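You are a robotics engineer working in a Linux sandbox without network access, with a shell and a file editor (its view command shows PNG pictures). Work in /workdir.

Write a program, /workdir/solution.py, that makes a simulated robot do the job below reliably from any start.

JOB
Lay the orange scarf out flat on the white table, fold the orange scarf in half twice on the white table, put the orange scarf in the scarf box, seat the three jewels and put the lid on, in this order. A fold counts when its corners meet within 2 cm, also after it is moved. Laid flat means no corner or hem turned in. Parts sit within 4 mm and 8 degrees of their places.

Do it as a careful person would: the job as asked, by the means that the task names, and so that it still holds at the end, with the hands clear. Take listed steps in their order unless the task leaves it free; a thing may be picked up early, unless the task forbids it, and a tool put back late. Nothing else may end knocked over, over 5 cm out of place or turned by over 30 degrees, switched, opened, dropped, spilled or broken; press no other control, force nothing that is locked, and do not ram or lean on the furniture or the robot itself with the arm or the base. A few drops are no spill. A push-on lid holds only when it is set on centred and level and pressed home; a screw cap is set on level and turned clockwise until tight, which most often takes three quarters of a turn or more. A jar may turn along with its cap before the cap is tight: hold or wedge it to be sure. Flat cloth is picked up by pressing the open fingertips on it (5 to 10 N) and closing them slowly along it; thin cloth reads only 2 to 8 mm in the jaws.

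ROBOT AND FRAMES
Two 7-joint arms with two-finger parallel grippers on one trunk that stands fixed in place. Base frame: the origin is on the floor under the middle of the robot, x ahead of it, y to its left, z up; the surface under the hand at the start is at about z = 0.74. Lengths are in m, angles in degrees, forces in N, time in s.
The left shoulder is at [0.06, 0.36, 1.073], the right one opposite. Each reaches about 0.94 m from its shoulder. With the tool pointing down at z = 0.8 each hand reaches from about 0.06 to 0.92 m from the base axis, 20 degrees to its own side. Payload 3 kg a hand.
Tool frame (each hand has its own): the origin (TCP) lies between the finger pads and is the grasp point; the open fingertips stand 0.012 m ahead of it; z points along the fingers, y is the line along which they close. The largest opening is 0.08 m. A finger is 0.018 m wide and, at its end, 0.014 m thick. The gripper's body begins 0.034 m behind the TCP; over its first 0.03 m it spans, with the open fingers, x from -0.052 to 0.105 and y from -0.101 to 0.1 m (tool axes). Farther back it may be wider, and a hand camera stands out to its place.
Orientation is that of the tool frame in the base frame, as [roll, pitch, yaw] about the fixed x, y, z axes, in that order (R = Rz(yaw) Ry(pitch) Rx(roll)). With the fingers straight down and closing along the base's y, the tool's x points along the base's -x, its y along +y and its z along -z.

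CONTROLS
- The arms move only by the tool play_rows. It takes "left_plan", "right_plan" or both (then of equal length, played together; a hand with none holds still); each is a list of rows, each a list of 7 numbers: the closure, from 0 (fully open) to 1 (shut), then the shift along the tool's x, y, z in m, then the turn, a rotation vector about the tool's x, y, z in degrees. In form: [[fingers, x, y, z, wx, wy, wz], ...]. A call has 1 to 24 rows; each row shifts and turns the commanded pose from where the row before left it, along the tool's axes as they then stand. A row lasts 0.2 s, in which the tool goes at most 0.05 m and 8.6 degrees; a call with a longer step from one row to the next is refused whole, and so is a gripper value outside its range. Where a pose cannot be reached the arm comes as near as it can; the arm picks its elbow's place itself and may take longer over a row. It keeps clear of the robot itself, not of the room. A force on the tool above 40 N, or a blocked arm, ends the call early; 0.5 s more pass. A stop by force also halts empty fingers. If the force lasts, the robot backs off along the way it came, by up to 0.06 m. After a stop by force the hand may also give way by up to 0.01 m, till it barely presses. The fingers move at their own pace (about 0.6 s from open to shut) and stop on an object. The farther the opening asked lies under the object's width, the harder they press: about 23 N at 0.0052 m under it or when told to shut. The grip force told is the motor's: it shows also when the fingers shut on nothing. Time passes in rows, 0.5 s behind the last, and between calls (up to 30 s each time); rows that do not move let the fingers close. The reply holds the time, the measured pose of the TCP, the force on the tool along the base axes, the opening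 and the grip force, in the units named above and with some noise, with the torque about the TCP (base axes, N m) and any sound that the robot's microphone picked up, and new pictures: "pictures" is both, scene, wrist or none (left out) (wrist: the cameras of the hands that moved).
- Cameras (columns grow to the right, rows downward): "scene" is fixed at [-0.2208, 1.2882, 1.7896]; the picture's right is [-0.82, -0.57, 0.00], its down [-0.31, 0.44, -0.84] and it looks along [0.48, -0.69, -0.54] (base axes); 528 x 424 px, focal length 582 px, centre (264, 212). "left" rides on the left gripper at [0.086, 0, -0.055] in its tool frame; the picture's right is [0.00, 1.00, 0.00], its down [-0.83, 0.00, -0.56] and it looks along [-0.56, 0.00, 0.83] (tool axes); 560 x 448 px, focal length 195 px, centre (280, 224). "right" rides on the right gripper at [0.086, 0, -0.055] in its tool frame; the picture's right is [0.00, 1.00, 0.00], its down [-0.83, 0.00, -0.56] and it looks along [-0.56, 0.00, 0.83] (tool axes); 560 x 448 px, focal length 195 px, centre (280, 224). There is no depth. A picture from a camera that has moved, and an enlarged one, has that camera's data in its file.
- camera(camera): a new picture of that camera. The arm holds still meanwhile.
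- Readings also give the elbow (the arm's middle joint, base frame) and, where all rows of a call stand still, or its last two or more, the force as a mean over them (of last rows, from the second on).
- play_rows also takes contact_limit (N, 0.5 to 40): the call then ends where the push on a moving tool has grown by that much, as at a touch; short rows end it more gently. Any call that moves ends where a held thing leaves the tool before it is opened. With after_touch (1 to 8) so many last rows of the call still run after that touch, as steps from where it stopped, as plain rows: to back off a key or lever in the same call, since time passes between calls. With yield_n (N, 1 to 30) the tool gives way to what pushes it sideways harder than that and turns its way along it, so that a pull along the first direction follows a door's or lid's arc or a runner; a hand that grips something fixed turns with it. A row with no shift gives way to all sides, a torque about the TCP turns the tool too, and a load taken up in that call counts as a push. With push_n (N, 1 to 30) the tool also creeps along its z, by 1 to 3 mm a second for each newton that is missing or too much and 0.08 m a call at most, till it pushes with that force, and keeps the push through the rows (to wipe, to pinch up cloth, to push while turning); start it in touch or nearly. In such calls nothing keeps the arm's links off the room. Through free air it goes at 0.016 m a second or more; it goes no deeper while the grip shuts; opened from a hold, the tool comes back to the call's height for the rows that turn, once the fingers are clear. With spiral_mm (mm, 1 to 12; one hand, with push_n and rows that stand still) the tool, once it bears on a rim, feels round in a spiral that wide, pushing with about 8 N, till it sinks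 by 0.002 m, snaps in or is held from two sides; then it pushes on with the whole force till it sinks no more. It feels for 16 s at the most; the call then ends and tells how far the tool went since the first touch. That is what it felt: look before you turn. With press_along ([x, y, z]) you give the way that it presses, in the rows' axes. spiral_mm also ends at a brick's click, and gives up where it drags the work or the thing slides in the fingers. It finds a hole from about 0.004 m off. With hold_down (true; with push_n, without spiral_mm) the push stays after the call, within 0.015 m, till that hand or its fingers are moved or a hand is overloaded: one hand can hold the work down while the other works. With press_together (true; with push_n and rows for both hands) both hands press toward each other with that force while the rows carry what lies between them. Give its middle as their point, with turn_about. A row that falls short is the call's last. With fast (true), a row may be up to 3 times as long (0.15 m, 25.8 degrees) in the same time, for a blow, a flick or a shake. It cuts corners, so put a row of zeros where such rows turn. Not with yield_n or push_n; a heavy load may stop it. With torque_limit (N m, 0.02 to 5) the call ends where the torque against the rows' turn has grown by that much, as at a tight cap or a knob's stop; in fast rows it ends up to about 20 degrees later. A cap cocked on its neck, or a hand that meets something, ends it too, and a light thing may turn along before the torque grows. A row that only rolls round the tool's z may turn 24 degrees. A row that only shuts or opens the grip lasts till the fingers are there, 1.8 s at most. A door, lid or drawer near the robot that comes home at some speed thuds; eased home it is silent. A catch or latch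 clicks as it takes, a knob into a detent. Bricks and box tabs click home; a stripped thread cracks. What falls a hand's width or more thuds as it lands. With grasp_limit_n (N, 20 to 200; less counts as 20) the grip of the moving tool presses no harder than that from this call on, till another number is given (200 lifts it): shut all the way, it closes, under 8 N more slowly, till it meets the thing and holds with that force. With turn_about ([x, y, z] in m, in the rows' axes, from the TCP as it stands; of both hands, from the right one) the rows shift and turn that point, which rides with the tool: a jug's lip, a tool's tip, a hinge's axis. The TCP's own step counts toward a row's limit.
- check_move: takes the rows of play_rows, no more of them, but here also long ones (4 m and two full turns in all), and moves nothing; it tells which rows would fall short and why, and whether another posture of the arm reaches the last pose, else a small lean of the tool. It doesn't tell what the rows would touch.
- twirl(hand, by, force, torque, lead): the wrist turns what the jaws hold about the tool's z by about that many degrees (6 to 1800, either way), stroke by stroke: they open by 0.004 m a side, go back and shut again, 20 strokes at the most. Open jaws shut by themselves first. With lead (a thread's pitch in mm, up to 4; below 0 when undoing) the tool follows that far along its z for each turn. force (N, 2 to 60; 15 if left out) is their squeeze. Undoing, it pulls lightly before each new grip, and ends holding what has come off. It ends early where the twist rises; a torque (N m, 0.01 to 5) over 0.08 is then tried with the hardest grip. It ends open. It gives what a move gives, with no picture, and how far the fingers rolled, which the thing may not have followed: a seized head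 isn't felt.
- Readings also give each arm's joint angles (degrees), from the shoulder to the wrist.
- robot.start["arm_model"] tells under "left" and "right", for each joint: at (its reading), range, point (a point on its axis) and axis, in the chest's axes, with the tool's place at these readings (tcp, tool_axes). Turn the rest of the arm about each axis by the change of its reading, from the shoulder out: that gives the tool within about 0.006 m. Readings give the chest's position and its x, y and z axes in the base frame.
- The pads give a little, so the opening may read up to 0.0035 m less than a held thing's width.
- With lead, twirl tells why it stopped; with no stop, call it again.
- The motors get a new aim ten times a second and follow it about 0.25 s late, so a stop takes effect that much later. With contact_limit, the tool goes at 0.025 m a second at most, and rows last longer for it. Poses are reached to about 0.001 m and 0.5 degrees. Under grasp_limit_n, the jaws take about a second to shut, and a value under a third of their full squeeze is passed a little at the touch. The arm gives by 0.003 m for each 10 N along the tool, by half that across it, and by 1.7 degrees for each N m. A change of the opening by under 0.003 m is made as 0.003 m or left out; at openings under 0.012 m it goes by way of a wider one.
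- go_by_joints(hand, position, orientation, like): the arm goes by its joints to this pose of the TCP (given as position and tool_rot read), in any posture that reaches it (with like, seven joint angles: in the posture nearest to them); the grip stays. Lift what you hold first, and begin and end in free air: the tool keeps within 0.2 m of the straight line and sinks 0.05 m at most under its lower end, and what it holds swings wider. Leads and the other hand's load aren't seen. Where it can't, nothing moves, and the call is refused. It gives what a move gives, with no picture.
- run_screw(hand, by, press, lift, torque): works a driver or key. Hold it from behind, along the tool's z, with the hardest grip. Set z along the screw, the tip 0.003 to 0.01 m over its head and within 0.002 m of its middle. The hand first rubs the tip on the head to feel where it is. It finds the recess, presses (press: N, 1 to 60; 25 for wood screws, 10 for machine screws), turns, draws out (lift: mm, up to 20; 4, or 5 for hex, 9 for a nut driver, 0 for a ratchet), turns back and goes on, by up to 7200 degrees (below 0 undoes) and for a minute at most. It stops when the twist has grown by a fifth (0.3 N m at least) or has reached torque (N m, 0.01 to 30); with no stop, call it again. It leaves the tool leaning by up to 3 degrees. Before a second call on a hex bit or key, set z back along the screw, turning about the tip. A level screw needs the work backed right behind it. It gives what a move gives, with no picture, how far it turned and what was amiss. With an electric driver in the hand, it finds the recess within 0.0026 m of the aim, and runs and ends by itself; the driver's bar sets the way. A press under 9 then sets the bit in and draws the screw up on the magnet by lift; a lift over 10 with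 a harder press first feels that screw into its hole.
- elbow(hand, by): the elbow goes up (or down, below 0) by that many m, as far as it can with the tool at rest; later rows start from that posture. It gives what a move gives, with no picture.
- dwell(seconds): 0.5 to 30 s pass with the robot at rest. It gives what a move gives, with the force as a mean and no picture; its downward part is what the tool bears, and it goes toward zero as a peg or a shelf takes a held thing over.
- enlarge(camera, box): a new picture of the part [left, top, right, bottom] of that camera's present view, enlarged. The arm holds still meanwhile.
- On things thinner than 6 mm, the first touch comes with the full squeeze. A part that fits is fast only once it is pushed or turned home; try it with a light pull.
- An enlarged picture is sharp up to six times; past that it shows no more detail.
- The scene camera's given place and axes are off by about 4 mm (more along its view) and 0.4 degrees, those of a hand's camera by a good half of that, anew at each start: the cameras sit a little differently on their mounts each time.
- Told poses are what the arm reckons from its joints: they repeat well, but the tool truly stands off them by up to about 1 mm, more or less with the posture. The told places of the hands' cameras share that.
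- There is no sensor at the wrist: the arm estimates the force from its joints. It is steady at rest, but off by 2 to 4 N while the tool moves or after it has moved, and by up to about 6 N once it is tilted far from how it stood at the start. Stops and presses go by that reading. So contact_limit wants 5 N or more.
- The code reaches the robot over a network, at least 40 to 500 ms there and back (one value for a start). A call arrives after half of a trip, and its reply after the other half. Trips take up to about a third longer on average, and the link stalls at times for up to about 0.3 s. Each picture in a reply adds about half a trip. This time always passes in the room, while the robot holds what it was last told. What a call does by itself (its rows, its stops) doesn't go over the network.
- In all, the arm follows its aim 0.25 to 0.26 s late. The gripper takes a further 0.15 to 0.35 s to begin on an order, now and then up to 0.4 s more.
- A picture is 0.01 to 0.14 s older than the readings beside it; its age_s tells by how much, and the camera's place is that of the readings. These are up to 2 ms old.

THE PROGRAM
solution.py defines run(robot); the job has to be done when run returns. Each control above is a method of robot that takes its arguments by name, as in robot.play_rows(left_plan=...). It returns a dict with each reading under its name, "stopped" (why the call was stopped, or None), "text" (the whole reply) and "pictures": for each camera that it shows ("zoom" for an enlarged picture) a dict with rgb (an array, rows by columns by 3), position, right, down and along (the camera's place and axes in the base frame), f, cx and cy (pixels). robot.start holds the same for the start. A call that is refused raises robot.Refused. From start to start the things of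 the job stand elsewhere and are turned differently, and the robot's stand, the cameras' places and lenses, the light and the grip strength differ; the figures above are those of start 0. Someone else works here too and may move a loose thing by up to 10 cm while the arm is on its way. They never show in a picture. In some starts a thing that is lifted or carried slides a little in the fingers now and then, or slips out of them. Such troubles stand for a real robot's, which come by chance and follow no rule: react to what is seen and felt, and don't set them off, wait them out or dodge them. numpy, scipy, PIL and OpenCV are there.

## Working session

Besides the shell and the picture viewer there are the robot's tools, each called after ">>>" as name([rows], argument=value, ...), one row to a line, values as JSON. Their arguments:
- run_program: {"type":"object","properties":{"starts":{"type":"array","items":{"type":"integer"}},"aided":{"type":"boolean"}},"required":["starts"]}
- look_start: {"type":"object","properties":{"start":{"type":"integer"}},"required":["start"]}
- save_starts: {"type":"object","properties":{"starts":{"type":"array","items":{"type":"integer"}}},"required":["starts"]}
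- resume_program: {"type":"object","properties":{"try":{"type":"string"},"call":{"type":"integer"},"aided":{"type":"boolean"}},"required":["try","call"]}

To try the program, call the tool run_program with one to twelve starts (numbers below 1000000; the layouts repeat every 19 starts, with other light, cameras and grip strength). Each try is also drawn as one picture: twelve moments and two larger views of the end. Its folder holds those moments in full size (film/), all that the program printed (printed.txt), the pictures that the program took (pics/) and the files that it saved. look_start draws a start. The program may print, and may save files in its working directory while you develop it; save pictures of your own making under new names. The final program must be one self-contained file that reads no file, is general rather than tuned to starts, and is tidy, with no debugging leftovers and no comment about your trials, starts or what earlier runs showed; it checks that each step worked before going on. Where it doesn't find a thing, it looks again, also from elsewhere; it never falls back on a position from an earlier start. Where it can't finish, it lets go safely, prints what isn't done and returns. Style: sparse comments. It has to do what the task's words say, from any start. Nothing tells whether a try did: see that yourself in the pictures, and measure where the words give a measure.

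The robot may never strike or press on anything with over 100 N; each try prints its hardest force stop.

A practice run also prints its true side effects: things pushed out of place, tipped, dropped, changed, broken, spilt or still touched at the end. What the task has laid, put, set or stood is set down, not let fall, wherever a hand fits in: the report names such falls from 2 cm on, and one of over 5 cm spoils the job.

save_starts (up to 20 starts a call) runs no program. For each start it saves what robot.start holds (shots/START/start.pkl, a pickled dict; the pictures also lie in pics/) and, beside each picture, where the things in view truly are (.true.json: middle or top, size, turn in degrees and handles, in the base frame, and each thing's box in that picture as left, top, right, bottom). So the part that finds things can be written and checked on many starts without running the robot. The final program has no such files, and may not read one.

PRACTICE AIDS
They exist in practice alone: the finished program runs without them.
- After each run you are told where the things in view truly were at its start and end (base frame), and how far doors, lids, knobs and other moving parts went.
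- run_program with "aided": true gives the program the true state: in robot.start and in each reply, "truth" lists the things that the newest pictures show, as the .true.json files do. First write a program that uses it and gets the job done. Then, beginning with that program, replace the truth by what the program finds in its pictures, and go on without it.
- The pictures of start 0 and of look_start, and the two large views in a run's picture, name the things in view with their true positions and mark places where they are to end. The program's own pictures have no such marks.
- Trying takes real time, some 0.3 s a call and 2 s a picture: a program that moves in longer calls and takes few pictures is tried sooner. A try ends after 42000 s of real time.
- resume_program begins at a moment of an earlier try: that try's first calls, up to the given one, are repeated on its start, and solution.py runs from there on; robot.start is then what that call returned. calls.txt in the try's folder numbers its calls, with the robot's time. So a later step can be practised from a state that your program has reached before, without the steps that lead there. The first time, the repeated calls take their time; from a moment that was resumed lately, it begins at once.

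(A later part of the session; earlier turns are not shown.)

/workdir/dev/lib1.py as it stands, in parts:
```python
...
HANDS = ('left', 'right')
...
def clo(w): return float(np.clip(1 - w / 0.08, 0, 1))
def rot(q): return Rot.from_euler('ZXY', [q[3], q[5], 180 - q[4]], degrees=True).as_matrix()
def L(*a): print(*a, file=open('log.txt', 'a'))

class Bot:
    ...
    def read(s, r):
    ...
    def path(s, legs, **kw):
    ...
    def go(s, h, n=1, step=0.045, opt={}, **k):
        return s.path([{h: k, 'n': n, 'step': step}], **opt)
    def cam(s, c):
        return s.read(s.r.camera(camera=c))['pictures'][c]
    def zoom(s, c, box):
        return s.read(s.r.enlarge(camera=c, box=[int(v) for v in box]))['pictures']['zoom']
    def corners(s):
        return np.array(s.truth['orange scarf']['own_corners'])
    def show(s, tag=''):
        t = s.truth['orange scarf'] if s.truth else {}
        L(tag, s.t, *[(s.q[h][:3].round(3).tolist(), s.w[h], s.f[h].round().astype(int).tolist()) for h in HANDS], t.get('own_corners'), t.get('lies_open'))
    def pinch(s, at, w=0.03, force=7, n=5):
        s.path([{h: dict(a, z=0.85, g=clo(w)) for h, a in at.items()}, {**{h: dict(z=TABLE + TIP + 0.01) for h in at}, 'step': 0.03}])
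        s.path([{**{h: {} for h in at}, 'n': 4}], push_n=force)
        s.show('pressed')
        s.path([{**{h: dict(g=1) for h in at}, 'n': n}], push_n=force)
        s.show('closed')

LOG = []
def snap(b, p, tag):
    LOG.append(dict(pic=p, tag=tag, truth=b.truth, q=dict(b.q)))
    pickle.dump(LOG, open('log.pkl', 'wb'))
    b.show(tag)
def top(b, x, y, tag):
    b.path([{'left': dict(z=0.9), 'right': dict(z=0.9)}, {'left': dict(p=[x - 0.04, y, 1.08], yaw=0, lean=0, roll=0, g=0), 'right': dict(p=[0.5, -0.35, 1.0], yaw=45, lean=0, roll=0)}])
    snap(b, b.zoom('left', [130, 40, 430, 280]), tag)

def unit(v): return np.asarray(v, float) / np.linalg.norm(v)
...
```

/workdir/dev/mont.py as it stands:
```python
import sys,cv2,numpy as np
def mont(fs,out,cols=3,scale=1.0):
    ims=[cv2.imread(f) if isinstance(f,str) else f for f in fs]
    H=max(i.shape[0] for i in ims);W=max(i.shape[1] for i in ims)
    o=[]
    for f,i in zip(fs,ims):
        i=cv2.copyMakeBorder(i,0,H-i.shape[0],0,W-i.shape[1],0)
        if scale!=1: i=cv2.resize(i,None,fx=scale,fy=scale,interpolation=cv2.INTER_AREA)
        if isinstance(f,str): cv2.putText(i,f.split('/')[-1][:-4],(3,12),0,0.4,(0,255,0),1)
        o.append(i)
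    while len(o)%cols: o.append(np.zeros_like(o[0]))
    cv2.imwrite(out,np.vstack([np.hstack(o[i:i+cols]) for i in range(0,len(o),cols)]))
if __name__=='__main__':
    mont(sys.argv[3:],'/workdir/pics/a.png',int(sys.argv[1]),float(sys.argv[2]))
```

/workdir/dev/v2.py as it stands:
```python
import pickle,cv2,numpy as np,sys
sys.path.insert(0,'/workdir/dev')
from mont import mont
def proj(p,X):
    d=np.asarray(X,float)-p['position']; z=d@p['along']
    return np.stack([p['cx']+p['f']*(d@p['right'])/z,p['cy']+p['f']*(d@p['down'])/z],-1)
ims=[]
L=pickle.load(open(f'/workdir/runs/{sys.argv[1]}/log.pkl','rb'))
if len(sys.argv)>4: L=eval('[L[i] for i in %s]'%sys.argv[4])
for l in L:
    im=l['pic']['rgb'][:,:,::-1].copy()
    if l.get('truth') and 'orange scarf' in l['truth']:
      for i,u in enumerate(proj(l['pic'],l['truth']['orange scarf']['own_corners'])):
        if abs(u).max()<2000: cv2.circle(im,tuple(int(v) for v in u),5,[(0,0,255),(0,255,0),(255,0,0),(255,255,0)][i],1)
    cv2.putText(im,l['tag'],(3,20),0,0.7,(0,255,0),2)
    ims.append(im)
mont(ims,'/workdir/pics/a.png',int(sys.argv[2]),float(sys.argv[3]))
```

View /workdir/pics/a.png

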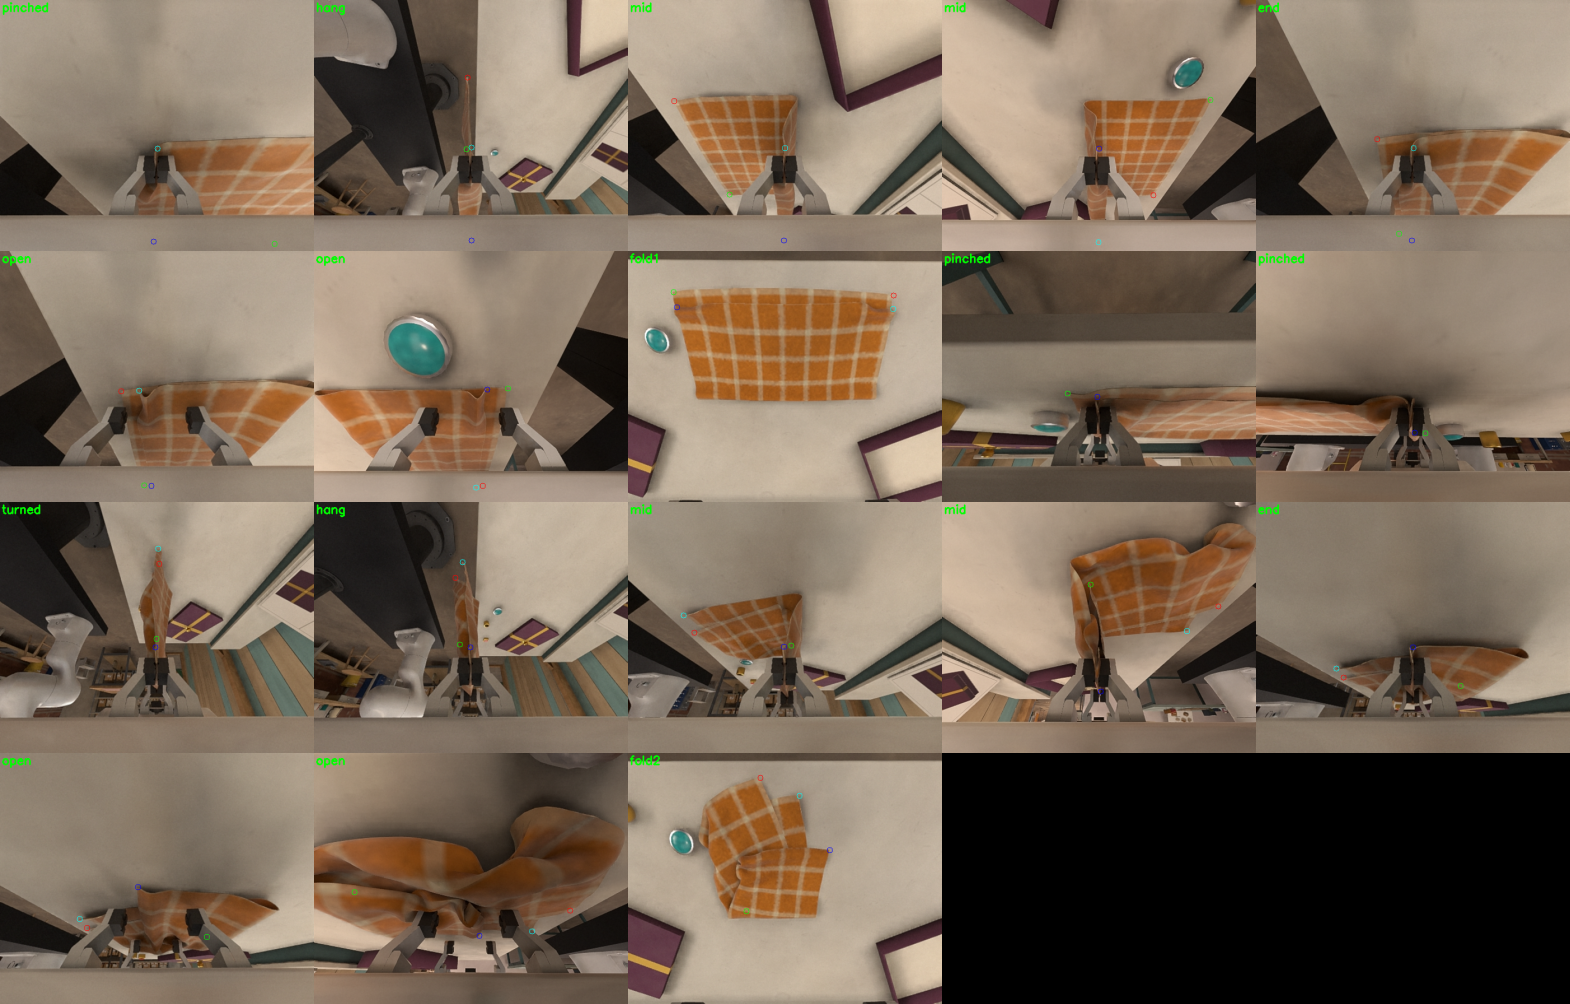

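```bash
cd /workdir/dev; cat ../runs/009_start10/calls.txt | sed -n 28,48p | tr '\n' ';'; cat > e8.py <<'EOF'

def run(robot):
    b = Bot(robot)
    b.cam('left')
    y = 0.07
    W = np.linalg.norm(b.q['left'][:2] - b.q['right'][:2]) / 2
    def both(x, z, **k):
        e = {a: k.pop(a) for a in ('step', 'n') if a in k}
        return {'left': dict(p=[x, y + W, z], **k), 'right': dict(p=[x, y - W, z], **k), **e}
    xb = 0.409
    b.path([both(xb + 0.11, 0.84, step=0.025), both(xb + 0.06, 0.81, step=0.02), both(xb + 0.018, 0.772, step=0.015)])
    b.path([both(xb + 0.018, 0.772, g=0.3, n=1), both(xb + 0.018, 0.772, n=3), both(xb + 0.018, 0.85)])
    snap(b, b.cam('left'), 'open')
    for (rl, rr, force) in ((0, 2.5, 7), (5, 0, 14), (2.5, 5, 10)):
        c = b.corners()[:, :2]
        Ld, Rd = (c[0] + c[3]) / 2, (c[1] + c[2]) / 2
        b.pinch({'left': dict(p=Ld + [0.014, -0.014], yaw=0, roll=-rl), 'right': dict(p=Rd + [0.014, 0.014], yaw=0, roll=rr)}, 0.046, force, 8)
        L(b.q)
        snap(b, b.cam('left'), 'pinched'); snap(b, b.cam('right'), 'pinched')
        b.path([{'left': dict(z=0.80, y=b.q['left'][1] - 0.005), 'right': dict(z=0.80, y=b.q['right'][1] + 0.005), 'step': 0.02}])
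        snap(b, b.cam('left'), 'up'); snap(b, b.cam('right'), 'up')
        b.path([{'left': dict(z=0.77, y=b.q['left'][1] + 0.005), 'right': dict(z=0.77, y=b.q['right'][1] - 0.005), 'step': 0.02}, {h: dict(g=0.3) for h in HANDS}, {'n': 3}, {h: dict(z=0.82) for h in HANDS}])
        snap(b, b.cam('left'), 'after')
EOF
cat lib1.py e8.py > ../solution.py
```

```text
28 53.1 s play_rows;29 53.2 s camera;30 57.7 s play_rows;31 59.2 s play_rows;32 64.3 s play_rows;33 64.4 s camera;34 66.2 s play_rows;35 67.8 s play_rows;36 68.0 s camera;37 74.3 s play_rows;38 75.3 s play_rows;39 75.5 s camera;40 75.7 s camera;41 78.6 s play_rows;42 78.8 s camera;43 80.8 s play_rows;44 81.0 s camera;45 81.2 s camera;46 82.3 s play_rows;47 85.8 s play_rows;48 85.9 s enlarge;
```

>>> resume_program(try="009_start10", call=38, aided=true)

```text
start 10: the program ran to its end; ended at 133 s after 34 calls; force stops 1, the hardest at 40 N; side effects: none; picture: runs/010_start10/film.png
truly, at the start (base frame, m): orange scarf middle [0.601, -0.034, 0.759], its own corners [[0.602, 0.106, 0.741], [0.679, 0.024, 0.741], [0.535, -0.069, 0.743], [0.608, 0.03, 0.794]], 21% lying open; white table top [0.635, 0.04, 0.74], turned 0.0 degrees; scarf box inside top [0.737, 0.391, 0.744], turned 117.0 degrees; scarf box middle [0.725, 0.416, 0.763], turned 27.0 degrees; scarf box lid middle [0.684, -0.374, 0.761], turned -30.0 degrees; scarf ring middle [0.432, -0.225, 0.752], turned 99.0 degrees; round brooch middle [0.475, -0.143, 0.749], turned 83.0 degrees; square brooch middle [0.445, -0.373, 0.749], turned -102.0 degrees
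truly, at the end (base frame, m): orange scarf middle [0.466, 0.056, 0.742], its own corners [[0.393, 0.229, 0.746], [0.386, -0.108, 0.741], [0.389, -0.113, 0.742], [0.391, 0.224, 0.76]], 50% lying open; white table top [0.635, 0.04, 0.74], turned 0.0 degrees; scarf box inside top [0.737, 0.391, 0.744], turned 117.0 degrees; scarf box middle [0.725, 0.416, 0.763], turned 27.0 degrees; scarf box lid middle [0.684, -0.374, 0.761], turned -30.0 degrees; scarf ring middle [0.432, -0.225, 0.752], turned 99.0 degrees; round brooch middle [0.475, -0.143, 0.749], turned 83.0 degrees
```

```bash
cd /workdir; grep -v "^{" runs/010_start10/log.txt | cut -c1-260 | uniq -f1;  python3 dev/v2.py 010_start10 5 0.56 "range(1,16)"
```

```text
open 80.3 ([0.428, 0.227, 0.849], 0.0563, [0, -1, 0]) ([0.427, -0.086, 0.85], 0.0563, [-1, -3, -1]) [[0.41, 0.241, 0.742], [0.406, -0.102, 0.741], [0.406, -0.105, 0.741], [0.404, 0.245, 0.742]] 0.5
pressed 85.7 ([0.42, 0.229, 0.76], 0.0473, [-2, 1, 2]) ([0.42, -0.09, 0.754], 0.0473, [0, -2, 3]) [[0.41, 0.241, 0.742], [0.406, -0.102, 0.741], [0.401, -0.104, 0.741], [0.404, 0.245, 0.742]] 0.51
closed 95.3 ([0.421, 0.229, 0.754], 0.0, [-1, 0, 7]) ([0.42, -0.09, 0.754], 0.0019, [1, -3, 8]) [[0.408, 0.236, 0.74], [0.406, -0.092, 0.74], [0.4, -0.089, 0.743], [0.396, 0.236, 0.742]] 0.49
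       0.09999939]), 'right': array([ 0.4199    , -0.0895    ,  0.7541    ,  0.19126783, -0.20019054,
        2.49998476])}
pinched 95.3 ([0.421, 0.229, 0.754], 0.0, [-1, 0, 7]) ([0.42, -0.09, 0.754], 0.0019, [1, -3, 8]) [[0.408, 0.236, 0.74], [0.406, -0.092, 0.74], [0.4, -0.089, 0.743], [0.396, 0.236, 0.742]] 0.49
up 97.1 ([0.419, 0.224, 0.798], 0.0, [-2, 0, 0]) ([0.42, -0.085, 0.796], 0.0019, [0, -1, -1]) [[0.407, 0.235, 0.742], [0.4, -0.105, 0.741], [0.399, -0.085, 0.786], [0.395, 0.234, 0.741]] 0.49
after 100.4 ([0.42, 0.23, 0.82], 0.0563, [-1, -1, -1]) ([0.419, -0.09, 0.821], 0.0558, [0, -1, -1]) [[0.407, 0.235, 0.742], [0.4, -0.105, 0.741], [0.398, -0.107, 0.741], [0.395, 0.234, 0.741]] 0.5
pressed 103.7 ([0.415, 0.22, 0.755], 0.0457, [-4, -3, 15]) ([0.414, -0.091, 0.754], 0.0456, [1, -4, 12]) [[0.407, 0.235, 0.742], [0.4, -0.105, 0.741], [0.399, -0.107, 0.741], [0.395, 0.234, 0.741]] 0.5
   TEXT 112.1 ['stopped in row 7 (right hand): the held thing left the tool; the commanded pose is now the measured one']
closed 112.1 ([0.416, 0.221, 0.755], 0.0046, [0, 0, 5]) ([0.415, -0.089, 0.754], 0.0054, [0, -1, 3]) [[0.405, 0.223, 0.741], [0.409, -0.09, 0.746], [0.4, -0.091, 0.747], [0.391, 0.22, 0.744]] 0.48
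pinched 112.1 ([0.416, 0.221, 0.755], 0.0046, [0, 0, 5]) ([0.415, -0.089, 0.754], 0.0054, [0, -1, 3]) [[0.405, 0.222, 0.74], [0.409, -0.09, 0.746], [0.4, -0.091, 0.747], [0.391, 0.22, 0.744]] 0.48
up 113.9 ([0.415, 0.215, 0.799], 0.0, [-1, 1, 0]) ([0.415, -0.085, 0.799], 0.0029, [1, -2, 0]) [[0.404, 0.223, 0.743], [0.41, -0.085, 0.791], [0.401, -0.086, 0.792], [0.39, 0.217, 0.741]] 0.47
after 117.4 ([0.416, 0.221, 0.819], 0.0559, [0, 0, 0]) ([0.415, -0.09, 0.82], 0.0559, [0, -3, 0]) [[0.404, 0.223, 0.743], [0.401, -0.108, 0.741], [0.397, -0.117, 0.742], [0.39, 0.217, 0.741]] 0.49
pressed 120.7 ([0.411, 0.206, 0.754], 0.0457, [-2, -2, 6]) ([0.414, -0.098, 0.755], 0.046, [-3, -2, 12]) [[0.404, 0.223, 0.743], [0.401, -0.108, 0.741], [0.397, -0.117, 0.742], [0.389, 0.217, 0.741]] 0.5
   TEXT 127.5 ['stops so far: 1, the hardest at 40 N', 'stopped in row 8 (right hand): the force on the tool passed its limit at 40 N (the readings are from after the stop); the commanded pose is now the measured one']
closed 127.5 ([0.411, 0.206, 0.754], 0.0043, [-1, 0, 1]) ([0.413, -0.097, 0.754], 0.0025, [-1, -2, 10]) [[0.4, 0.206, 0.743], [0.399, -0.096, 0.74], [0.398, -0.097, 0.743], [0.403, 0.207, 0.759]] 0.48
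       -2.49998476]), 'right': array([ 0.4134    , -0.0968    ,  0.7537    , -0.10874886, -0.10038198,
        4.99999237])}
pinched 127.5 ([0.411, 0.206, 0.754], 0.0043, [-1, 0, 1]) ([0.413, -0.097, 0.754], 0.0025, [-1, -2, 10]) [[0.4, 0.206, 0.743], [0.399, -0.096, 0.74], [0.398, -0.096, 0.743], [0.403, 0.207, 0.759]] 0.48
pinched 127.5 ([0.411, 0.206, 0.754], 0.0043, [-1, 0, 1]) ([0.413, -0.097, 0.754], 0.0025, [-1, -2, 10]) [[0.4, 0.206, 0.743], [0.399, -0.096, 0.74], [0.398, -0.097, 0.743], [0.403, 0.207, 0.759]] 0.48
   TEXT 129.2 ['stops so far: 1, the hardest at 40 N']
up 129.2 ([0.411, 0.201, 0.8], 0.0042, [-1, -2, 1]) ([0.414, -0.092, 0.8], 0.0025, [0, -3, -1]) [[0.4, 0.201, 0.788], [0.399, -0.091, 0.786], [0.398, -0.092, 0.788], [0.404, 0.203, 0.804]] 0.46
   TEXT 132.6 ['stops so far: 1, the hardest at 40 N']
after 132.6 ([0.411, 0.206, 0.82], 0.0559, [0, -1, 0]) ([0.413, -0.097, 0.819], 0.0555, [0, -2, -1]) [[0.393, 0.229, 0.746], [0.386, -0.108, 0.741], [0.389, -0.113, 0.742], [0.391, 0.224, 0.76]] 0.5
```

View /workdir/pics/a.png

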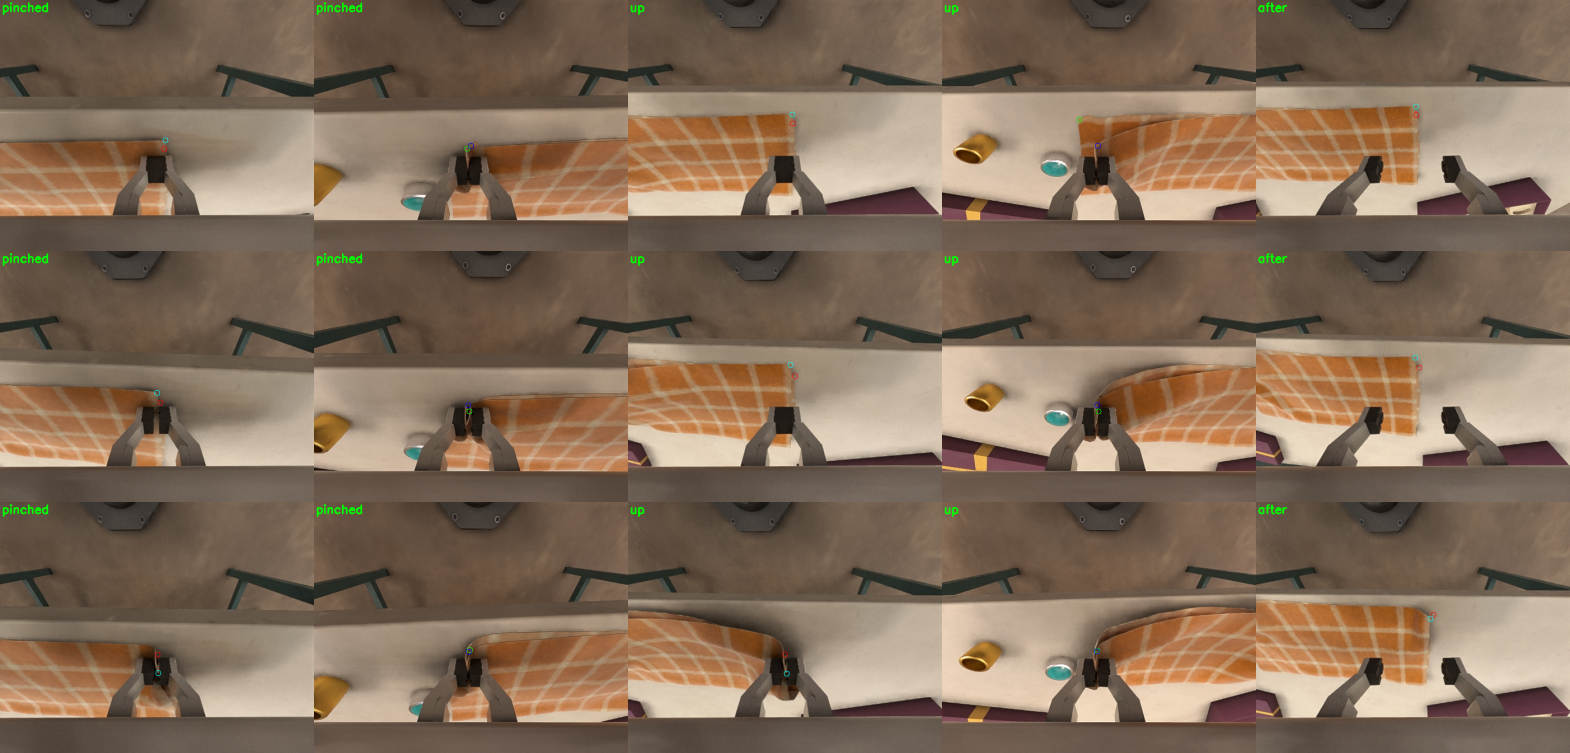

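```bash
cd /workdir/dev; python3 - <<'EOF'
s=open('lib1.py').read()
a=s.index("    def pinch(");b=s.index("LOG = []")
s=s[:a]+'''    def pinch(s, at, w=0.03, force=7, n=5):
        s.path([{h: dict(a, z=0.83, g=clo(w)) for h, a in at.items()}, {**{h: dict(z=0.765) for h in at}, 'step': 0.035}, {**{h: dict(z=0.7525) for h in at}, 'step': 0.007}])
        s.show('down')
        s.path([{**{h: {} for h in at}, 'n': 3}, {**{h: dict(g=1) for h in at}, 'n': n}], push_n=force)
        if s.last['stopped']: s.path([{**{h: dict(g=1) for h in at}, 'n': 1}, {'n': 2}])
        s.show('closed')
    def check(s, ways):
        big = {}
        for h, qs in ways.items():
            R0, p = s.R[h], s.q[h][:3]; big[h + '_plan'] = []
            for q in qs:
                q = np.array(q, float)
                big[h + '_plan'].append([s.g[h], *map(float, R0.T @ (q[:3] - p)), *map(float, Rot.from_matrix(R0.T @ rot(q)).as_rotvec(degrees=True))]); R0 = rot(q); p = q[:3]
        return s.r.check_move(**big)['text']

'''+s[b:]
open('lib1.py','w').write(s)
EOF
cat > e9.py <<'EOF'

XE = 0.38
def zfold(b, y, tag, lean=0):
    W = np.linalg.norm(b.q['left'][:2] - b.q['right'][:2]) / 2
    def both(x, z, **k):
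        e = {a: k.pop(a) for a in ('step', 'n') if a in k}
        return {'left': dict(p=[x, y + W, z], yaw=-90, lean=lean, **k), 'right': dict(p=[x, y - W, z], yaw=90, lean=lean, **k), **e}
    if lean:
        b.path([both(XE - 0.03, 1.1)])
        snap(b, b.cam('left'), 'hang')
        xb = XE + 0.06
        b.path([both(XE - 0.03, 1.0), both(XE + 0.15, 0.85, step=0.03), both(xb + 0.29, 0.80, step=0.03), both(xb + 0.25, 0.845, step=0.025), both(xb + 0.17, 0.865, step=0.025)])
        snap(b, b.cam('left'), 'mid'); snap(b, b.cam('right'), 'mid')
    b.cam('left')
    c = b.corners()
    xb = c[c[:, 2] < 0.76][:, 0].mean()
    b.path([both(xb + 0.11, 0.84, step=0.025), both(xb + 0.06, 0.81, step=0.02), both(xb + 0.02, 0.775, step=0.015)])
    b.path([both(xb + 0.02, 0.775, g=0.3, n=1), {'n': 3}, both(xb + 0.02, 0.85)])
    top(b, 0.55, y, tag)

def run(robot):
    b = Bot(robot)
    zfold(b, 0.07, 'fold1')
    c = b.corners()[:, :2]
    D = (c[1] + c[2]) / 2
    b.path([{'left': dict(p=[0.42, 0.1, 0.9], yaw=0, lean=0), 'right': dict(p=[0.62, -0.15, 0.9], yaw=180, lean=15)}])
    for y in (-0.26, -0.17, -0.08, 0.0):
        out = []
        for ln, lf in ((0, 15), (0, 30), (0, 45), (10, 30), (20, 20), (30, 0), (40, 0)):
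            zn, zf = 0.754 + (ln > 20) * 0.03, 0.754 + (lf > 20) * 0.03
            t = b.check({'left': [[0.44, y + 0.15, 0.85, 0, ln, 0], [0.44, y, zn, 0, ln, 0]], 'right': [[0.575, y, 0.85, 180, lf, 0], [0.575, y, zf, 180, lf, 0]]})
            out.append((ln, lf, 'ok' if 'every' in t else t[t.index('(') + 7:][:70].replace('the arm would meet the other arm; short by', 'meet').split(' m and')[0]))
        L(y, out)
    b.pinch({'right': dict(p=D + [0.148, 0.016], yaw=180, lean=12)}, 0.046, 10, 8)
    snap(b, b.cam('right'), 'pinched')
    b.go('right', z=0.78, lean=32, n=3)
    b.cam('right')
    c = b.corners()[:, :2]
    D = (c[1] + c[2]) / 2
    b.pinch({'left': dict(p=D + [0.014, 0.015], yaw=0, lean=0)}, 0.046, 12, 8)
    snap(b, b.cam('left'), 'pinched')
    b.go('left', z=0.78, n=2)
    snap(b, b.cam('left'), 'up')
    W = np.linalg.norm(b.q['left'][:2] - b.q['right'][:2]) / 2
    m = (b.q['left'][:2] + b.q['right'][:2]) / 2
    legs = [{h: dict(p=[b.q[h][0], -0.02, 1.1], lean=20) for h in HANDS}]
    for t in np.linspace(0, 90, 7)[1:]:
        d = np.array([-np.cos(np.radians(t)), np.sin(np.radians(t))]) * W
        legs.append({'left': dict(p=np.array([m[0], -0.02]) + d, yaw=-t), 'right': dict(p=np.array([m[0], -0.02]) - d, yaw=180 - t)})
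    b.path(legs)
    zfold(b, 0.03, 'fold2', 12)
    c = b.corners()[:, :2]
    D = np.array([c[:, 0].min(), c[:, 1].mean()])
    b.pinch({'left': dict(p=D + [0.017, -0.016], yaw=-90, lean=0)}, 0.05, 14, 8)
    snap(b, b.cam('left'), 'pinched')
    b.path([{'left': dict(z=0.8), 'step': 0.02}, {'left': dict(p=[0.5, 0.05, 1.05]), 'right': dict(p=[0.5, -0.2, 0.95], yaw=90, lean=60), 'step': 0.03}])
    snap(b, b.zoom('right', [105, 20, 455, 300]), 'side'); snap(b, b.cam('left'), 'own')
    t = b.truth['scarf box inside']; C = np.array(t['top'][:2]); ya = t['yaw']
    ya = (ya + 45) % 90 - 45
    e1 = np.array([np.cos(np.radians(ya)), np.sin(np.radians(ya))]); e2 = np.array([-e1[1], e1[0]])
    d = unit(-e1 + e2)
    b.path([{'left': dict(p=[*(C - d * 0.085), 1.03], yaw=ya - 135)}, {'left': dict(p=[*(C - d * 0.085), 0.98])}])
    snap(b, b.cam('left'), 'over')
    b.path([{'left': dict(p=[*(C - d * 0.0), 0.89]), 'step': 0.02}, {'left': dict(p=[*(C + d * 0.06), 0.82], yaw=ya - 110), 'step': 0.02}, {'left': dict(p=[*(C + d * 0.085), 0.778], yaw=ya - 90), 'step': 0.015}])
    snap(b, b.cam('left'), 'in')
    b.path([{'left': dict(g=0.65)}, {'n': 3}, {'left': dict(z=0.86)}])
    top(b, C[0], C[1], 'boxed')
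EOF
cat lib1.py e9.py > ../solution.py
```

```text
(no output)
```

>>> resume_program(try="009_start10", call=38, aided=true)

```text
start 10: the program ran to its end; ended at 169 s after 70 calls; force stops 0; side effects: none; picture: runs/011_start10/film.png
truly, at the start (base frame, m): orange scarf middle [0.601, -0.034, 0.759], its own corners [[0.602, 0.106, 0.741], [0.679, 0.024, 0.741], [0.535, -0.069, 0.743], [0.608, 0.03, 0.794]], 21% lying open; white table top [0.635, 0.04, 0.74], turned 0.0 degrees; scarf box inside top [0.737, 0.391, 0.744], turned 117.0 degrees; scarf box middle [0.725, 0.416, 0.763], turned 27.0 degrees; scarf box lid middle [0.684, -0.374, 0.761], turned -30.0 degrees; scarf ring middle [0.432, -0.225, 0.752], turned 99.0 degrees; round brooch middle [0.475, -0.143, 0.749], turned 83.0 degrees; square brooch middle [0.445, -0.373, 0.749], turned -102.0 degrees
truly, at the end (base frame, m): orange scarf middle [0.724, 0.293, 0.767], its own corners [[0.662, 0.271, 0.754], [0.647, 0.446, 0.765], [0.785, 0.281, 0.758], [0.572, 0.186, 0.741]], 30% lying open; white table top [0.635, 0.04, 0.74], turned 0.0 degrees; scarf box inside top [0.737, 0.391, 0.744], turned 117.0 degrees; scarf box middle [0.725, 0.416, 0.763], turned 27.0 degrees; scarf box lid middle [0.684, -0.374, 0.761], turned -30.0 degrees; scarf ring middle [0.432, -0.225, 0.752], turned 99.0 degrees; round brooch middle [0.475, -0.143, 0.749], turned 83.0 degrees; square brooch middle [0.445, -0.373, 0.749], turned -102.0 degrees
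```

```bash
cd /workdir; grep -v "^{" runs/011_start10/log.txt | cut -c1-330 | uniq -f1;  python3 dev/v2.py 011_start10 5 0.56
```

```text
fold1 83.5 ([0.509, 0.07, 1.08], 0.08, [0, -1, -1]) ([0.499, -0.351, 1.0], 0.0563, [2, -2, 0]) [[0.41, 0.241, 0.742], [0.407, -0.102, 0.741], [0.404, -0.104, 0.741], [0.404, 0.246, 0.741]] 0.51
-0.26 [(0, 15, ' meet 0.045'), (0, 30, 'ok'), (0, 45, 'ok'), (10, 30, 'ok'), (20, 20, 'ok'), (30, 0, 'ok'), (40, 0, 'ok')]
-0.17 [(0, 15, ' meet 0.125'), (0, 30, 'ok'), (0, 45, 'ok'), (10, 30, 'ok'), (20, 20, 'ok'), (30, 0, 'ok'), (40, 0, 'ok')]
-0.08 [(0, 15, ' meet 0.115'), (0, 30, 'ok'), (0, 45, 'ok'), (10, 30, 'ok'), (20, 20, 'ok'), (30, 0, 'ok'), (40, 0, 'ok')]
0.0 [(0, 15, ' meet 0.107'), (0, 30, 'ok'), (0, 45, 'ok'), (10, 30, 'ok'), (20, 20, 'ok'), (30, 0, ' meet 0.012'), (40, 0, 'ok')]
down 95.2 ([0.419, 0.1, 0.9], 0.08, [-2, 0, 0]) ([0.554, -0.086, 0.755], 0.0462, [-1, -3, 7]) [[0.41, 0.241, 0.742], [0.407, -0.102, 0.741], [0.404, -0.104, 0.741], [0.404, 0.246, 0.741]] 0.51
closed 104.4 ([0.419, 0.1, 0.9], 0.08, [-2, 0, 0]) ([0.555, -0.085, 0.755], 0.0056, [2, -1, 9]) [[0.423, 0.227, 0.742], [0.413, -0.117, 0.741], [0.41, -0.122, 0.741], [0.419, 0.231, 0.741]] 0.48
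   TEXT 109.6 ['left hand out of reach, approached as far as the arm can: row 5 (row 5: the arm would meet the other arm; short by 0.033 m and 0.0 degrees)']
   SHORT left [-0.002  0.032  0.088 -0.1   -0.3    0.   ]
down 109.6 ([0.421, -0.075, 0.841], 0.046, [-1, 0, 0]) ([0.554, -0.086, 0.776], 0.0025, [1, -1, -3]) [[0.427, 0.224, 0.742], [0.41, -0.119, 0.741], [0.409, -0.125, 0.741], [0.423, 0.229, 0.741]] 0.47
closed 112.8 ([0.421, -0.076, 0.795], 0.0, [1, 0, 0]) ([0.554, -0.086, 0.776], 0.0025, [1, -1, -2]) [[0.427, 0.224, 0.742], [0.41, -0.119, 0.741], [0.409, -0.125, 0.741], [0.423, 0.229, 0.741]] 0.47
up 114.1 ([0.422, -0.075, 0.78], 0.0, [0, 0, -1]) ([0.554, -0.086, 0.776], 0.0025, [1, -1, -2]) [[0.427, 0.224, 0.742], [0.41, -0.119, 0.741], [0.409, -0.125, 0.741], [0.423, 0.229, 0.741]] 0.47
hang 121.5 ([0.35, 0.096, 1.099], 0.0, [0, -1, 0]) ([0.352, -0.035, 1.099], 0.0025, [-1, -3, 1]) [[0.287, -0.055, 0.739], [0.317, -0.034, 0.954], [0.306, -0.008, 0.981], [0.318, -0.024, 0.741]] 0.1
   TEXT 127.2 ['left hand out of reach, approached as far as the arm can: row 6 (row 6: the arm would meet the other arm; short by 0.011 m and 0.0 degrees)']
   SHORT left [-0.221  0.     0.091  0.303 -0.1    0.098]
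   SHORT right [-0.213 -0.     0.084 -0.021  0.1   -0.098]
mid 128.0 ([0.388, 0.096, 0.956], 0.0, [0, -1, -1]) ([0.397, -0.036, 0.949], 0.0025, [1, 0, -1]) [[0.376, -0.071, 0.63], [0.358, -0.031, 0.805], [0.365, -0.014, 0.829], [0.376, -0.049, 0.616]] 0.09
mid 128.0 ([0.388, 0.096, 0.956], 0.0, [0, -1, -1]) ([0.397, -0.036, 0.949], 0.0025, [1, 0, -1]) [[0.376, -0.07, 0.631], [0.354, -0.029, 0.806], [0.345, 0.004, 0.833], [0.376, -0.049, 0.616]] 0.1
fold2 137.5 ([0.511, 0.03, 1.08], 0.0781, [0, 0, 1]) ([0.5, -0.35, 1.0], 0.0559, [2, 0, -1]) [[0.388, 0.019, 0.51], [0.367, 0.037, 0.748], [0.388, 0.033, 0.741], [0.398, 0.031, 0.554]] 0.09
down 141.6 ([0.384, 0.014, 0.755], 0.0492, [-2, 0, 7]) ([0.5, -0.35, 1.0], 0.0559, [1, -2, -1]) [[0.382, 0.024, 0.51], [0.369, 0.036, 0.751], [0.389, 0.037, 0.74], [0.396, 0.033, 0.554]] 0.09
   TEXT 144.7 ['stopped in row 7 (left hand): the held thing left the tool; the commanded pose is now the measured one']
closed 150.8 ([0.386, 0.013, 0.756], 0.0021, [-1, 0, 2]) ([0.499, -0.349, 1.0], 0.0559, [2, -2, -1]) [[0.376, 0.032, 0.509], [0.383, 0.038, 0.766], [0.383, 0.031, 0.74], [0.394, 0.041, 0.553]] 0.09
side 155.0 ([0.502, 0.049, 1.048], 0.0019, [-2, -1, 0]) ([0.5, -0.201, 0.95], 0.0559, [0, -1, -1]) [[0.454, 0.077, 0.741], [0.501, 0.073, 1.058], [0.519, 0.055, 0.797], [0.349, 0.046, 0.644]] 0.15
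own 155.0 ([0.502, 0.049, 1.048], 0.0019, [-2, -1, 0]) ([0.5, -0.201, 0.95], 0.0559, [0, -1, -1]) [[0.454, 0.077, 0.741], [0.501, 0.074, 1.058], [0.522, 0.047, 0.795], [0.347, 0.046, 0.644]] 0.15
over 158.6 ([0.817, 0.366, 0.98], 0.0019, [0, 0, 0]) ([0.5, -0.201, 0.95], 0.0559, [0, -2, 0]) [[0.65, 0.267, 0.763], [0.823, 0.389, 0.99], [0.779, 0.278, 0.765], [0.569, 0.185, 0.741]] 0.26
in 162.7 ([0.656, 0.417, 0.777], 0.0019, [-1, 0, 0]) ([0.5, -0.201, 0.95], 0.0559, [1, -1, 0]) [[0.661, 0.271, 0.754], [0.644, 0.439, 0.786], [0.785, 0.281, 0.759], [0.572, 0.186, 0.741]] 0.3
boxed 168.7 ([0.697, 0.39, 1.08], 0.08, [0, -2, -1]) ([0.5, -0.35, 1.0], 0.0559, [0, -1, 0]) [[0.662, 0.271, 0.754], [0.647, 0.446, 0.765], [0.785, 0.281, 0.758], [0.572, 0.186, 0.741]] 0.3
```

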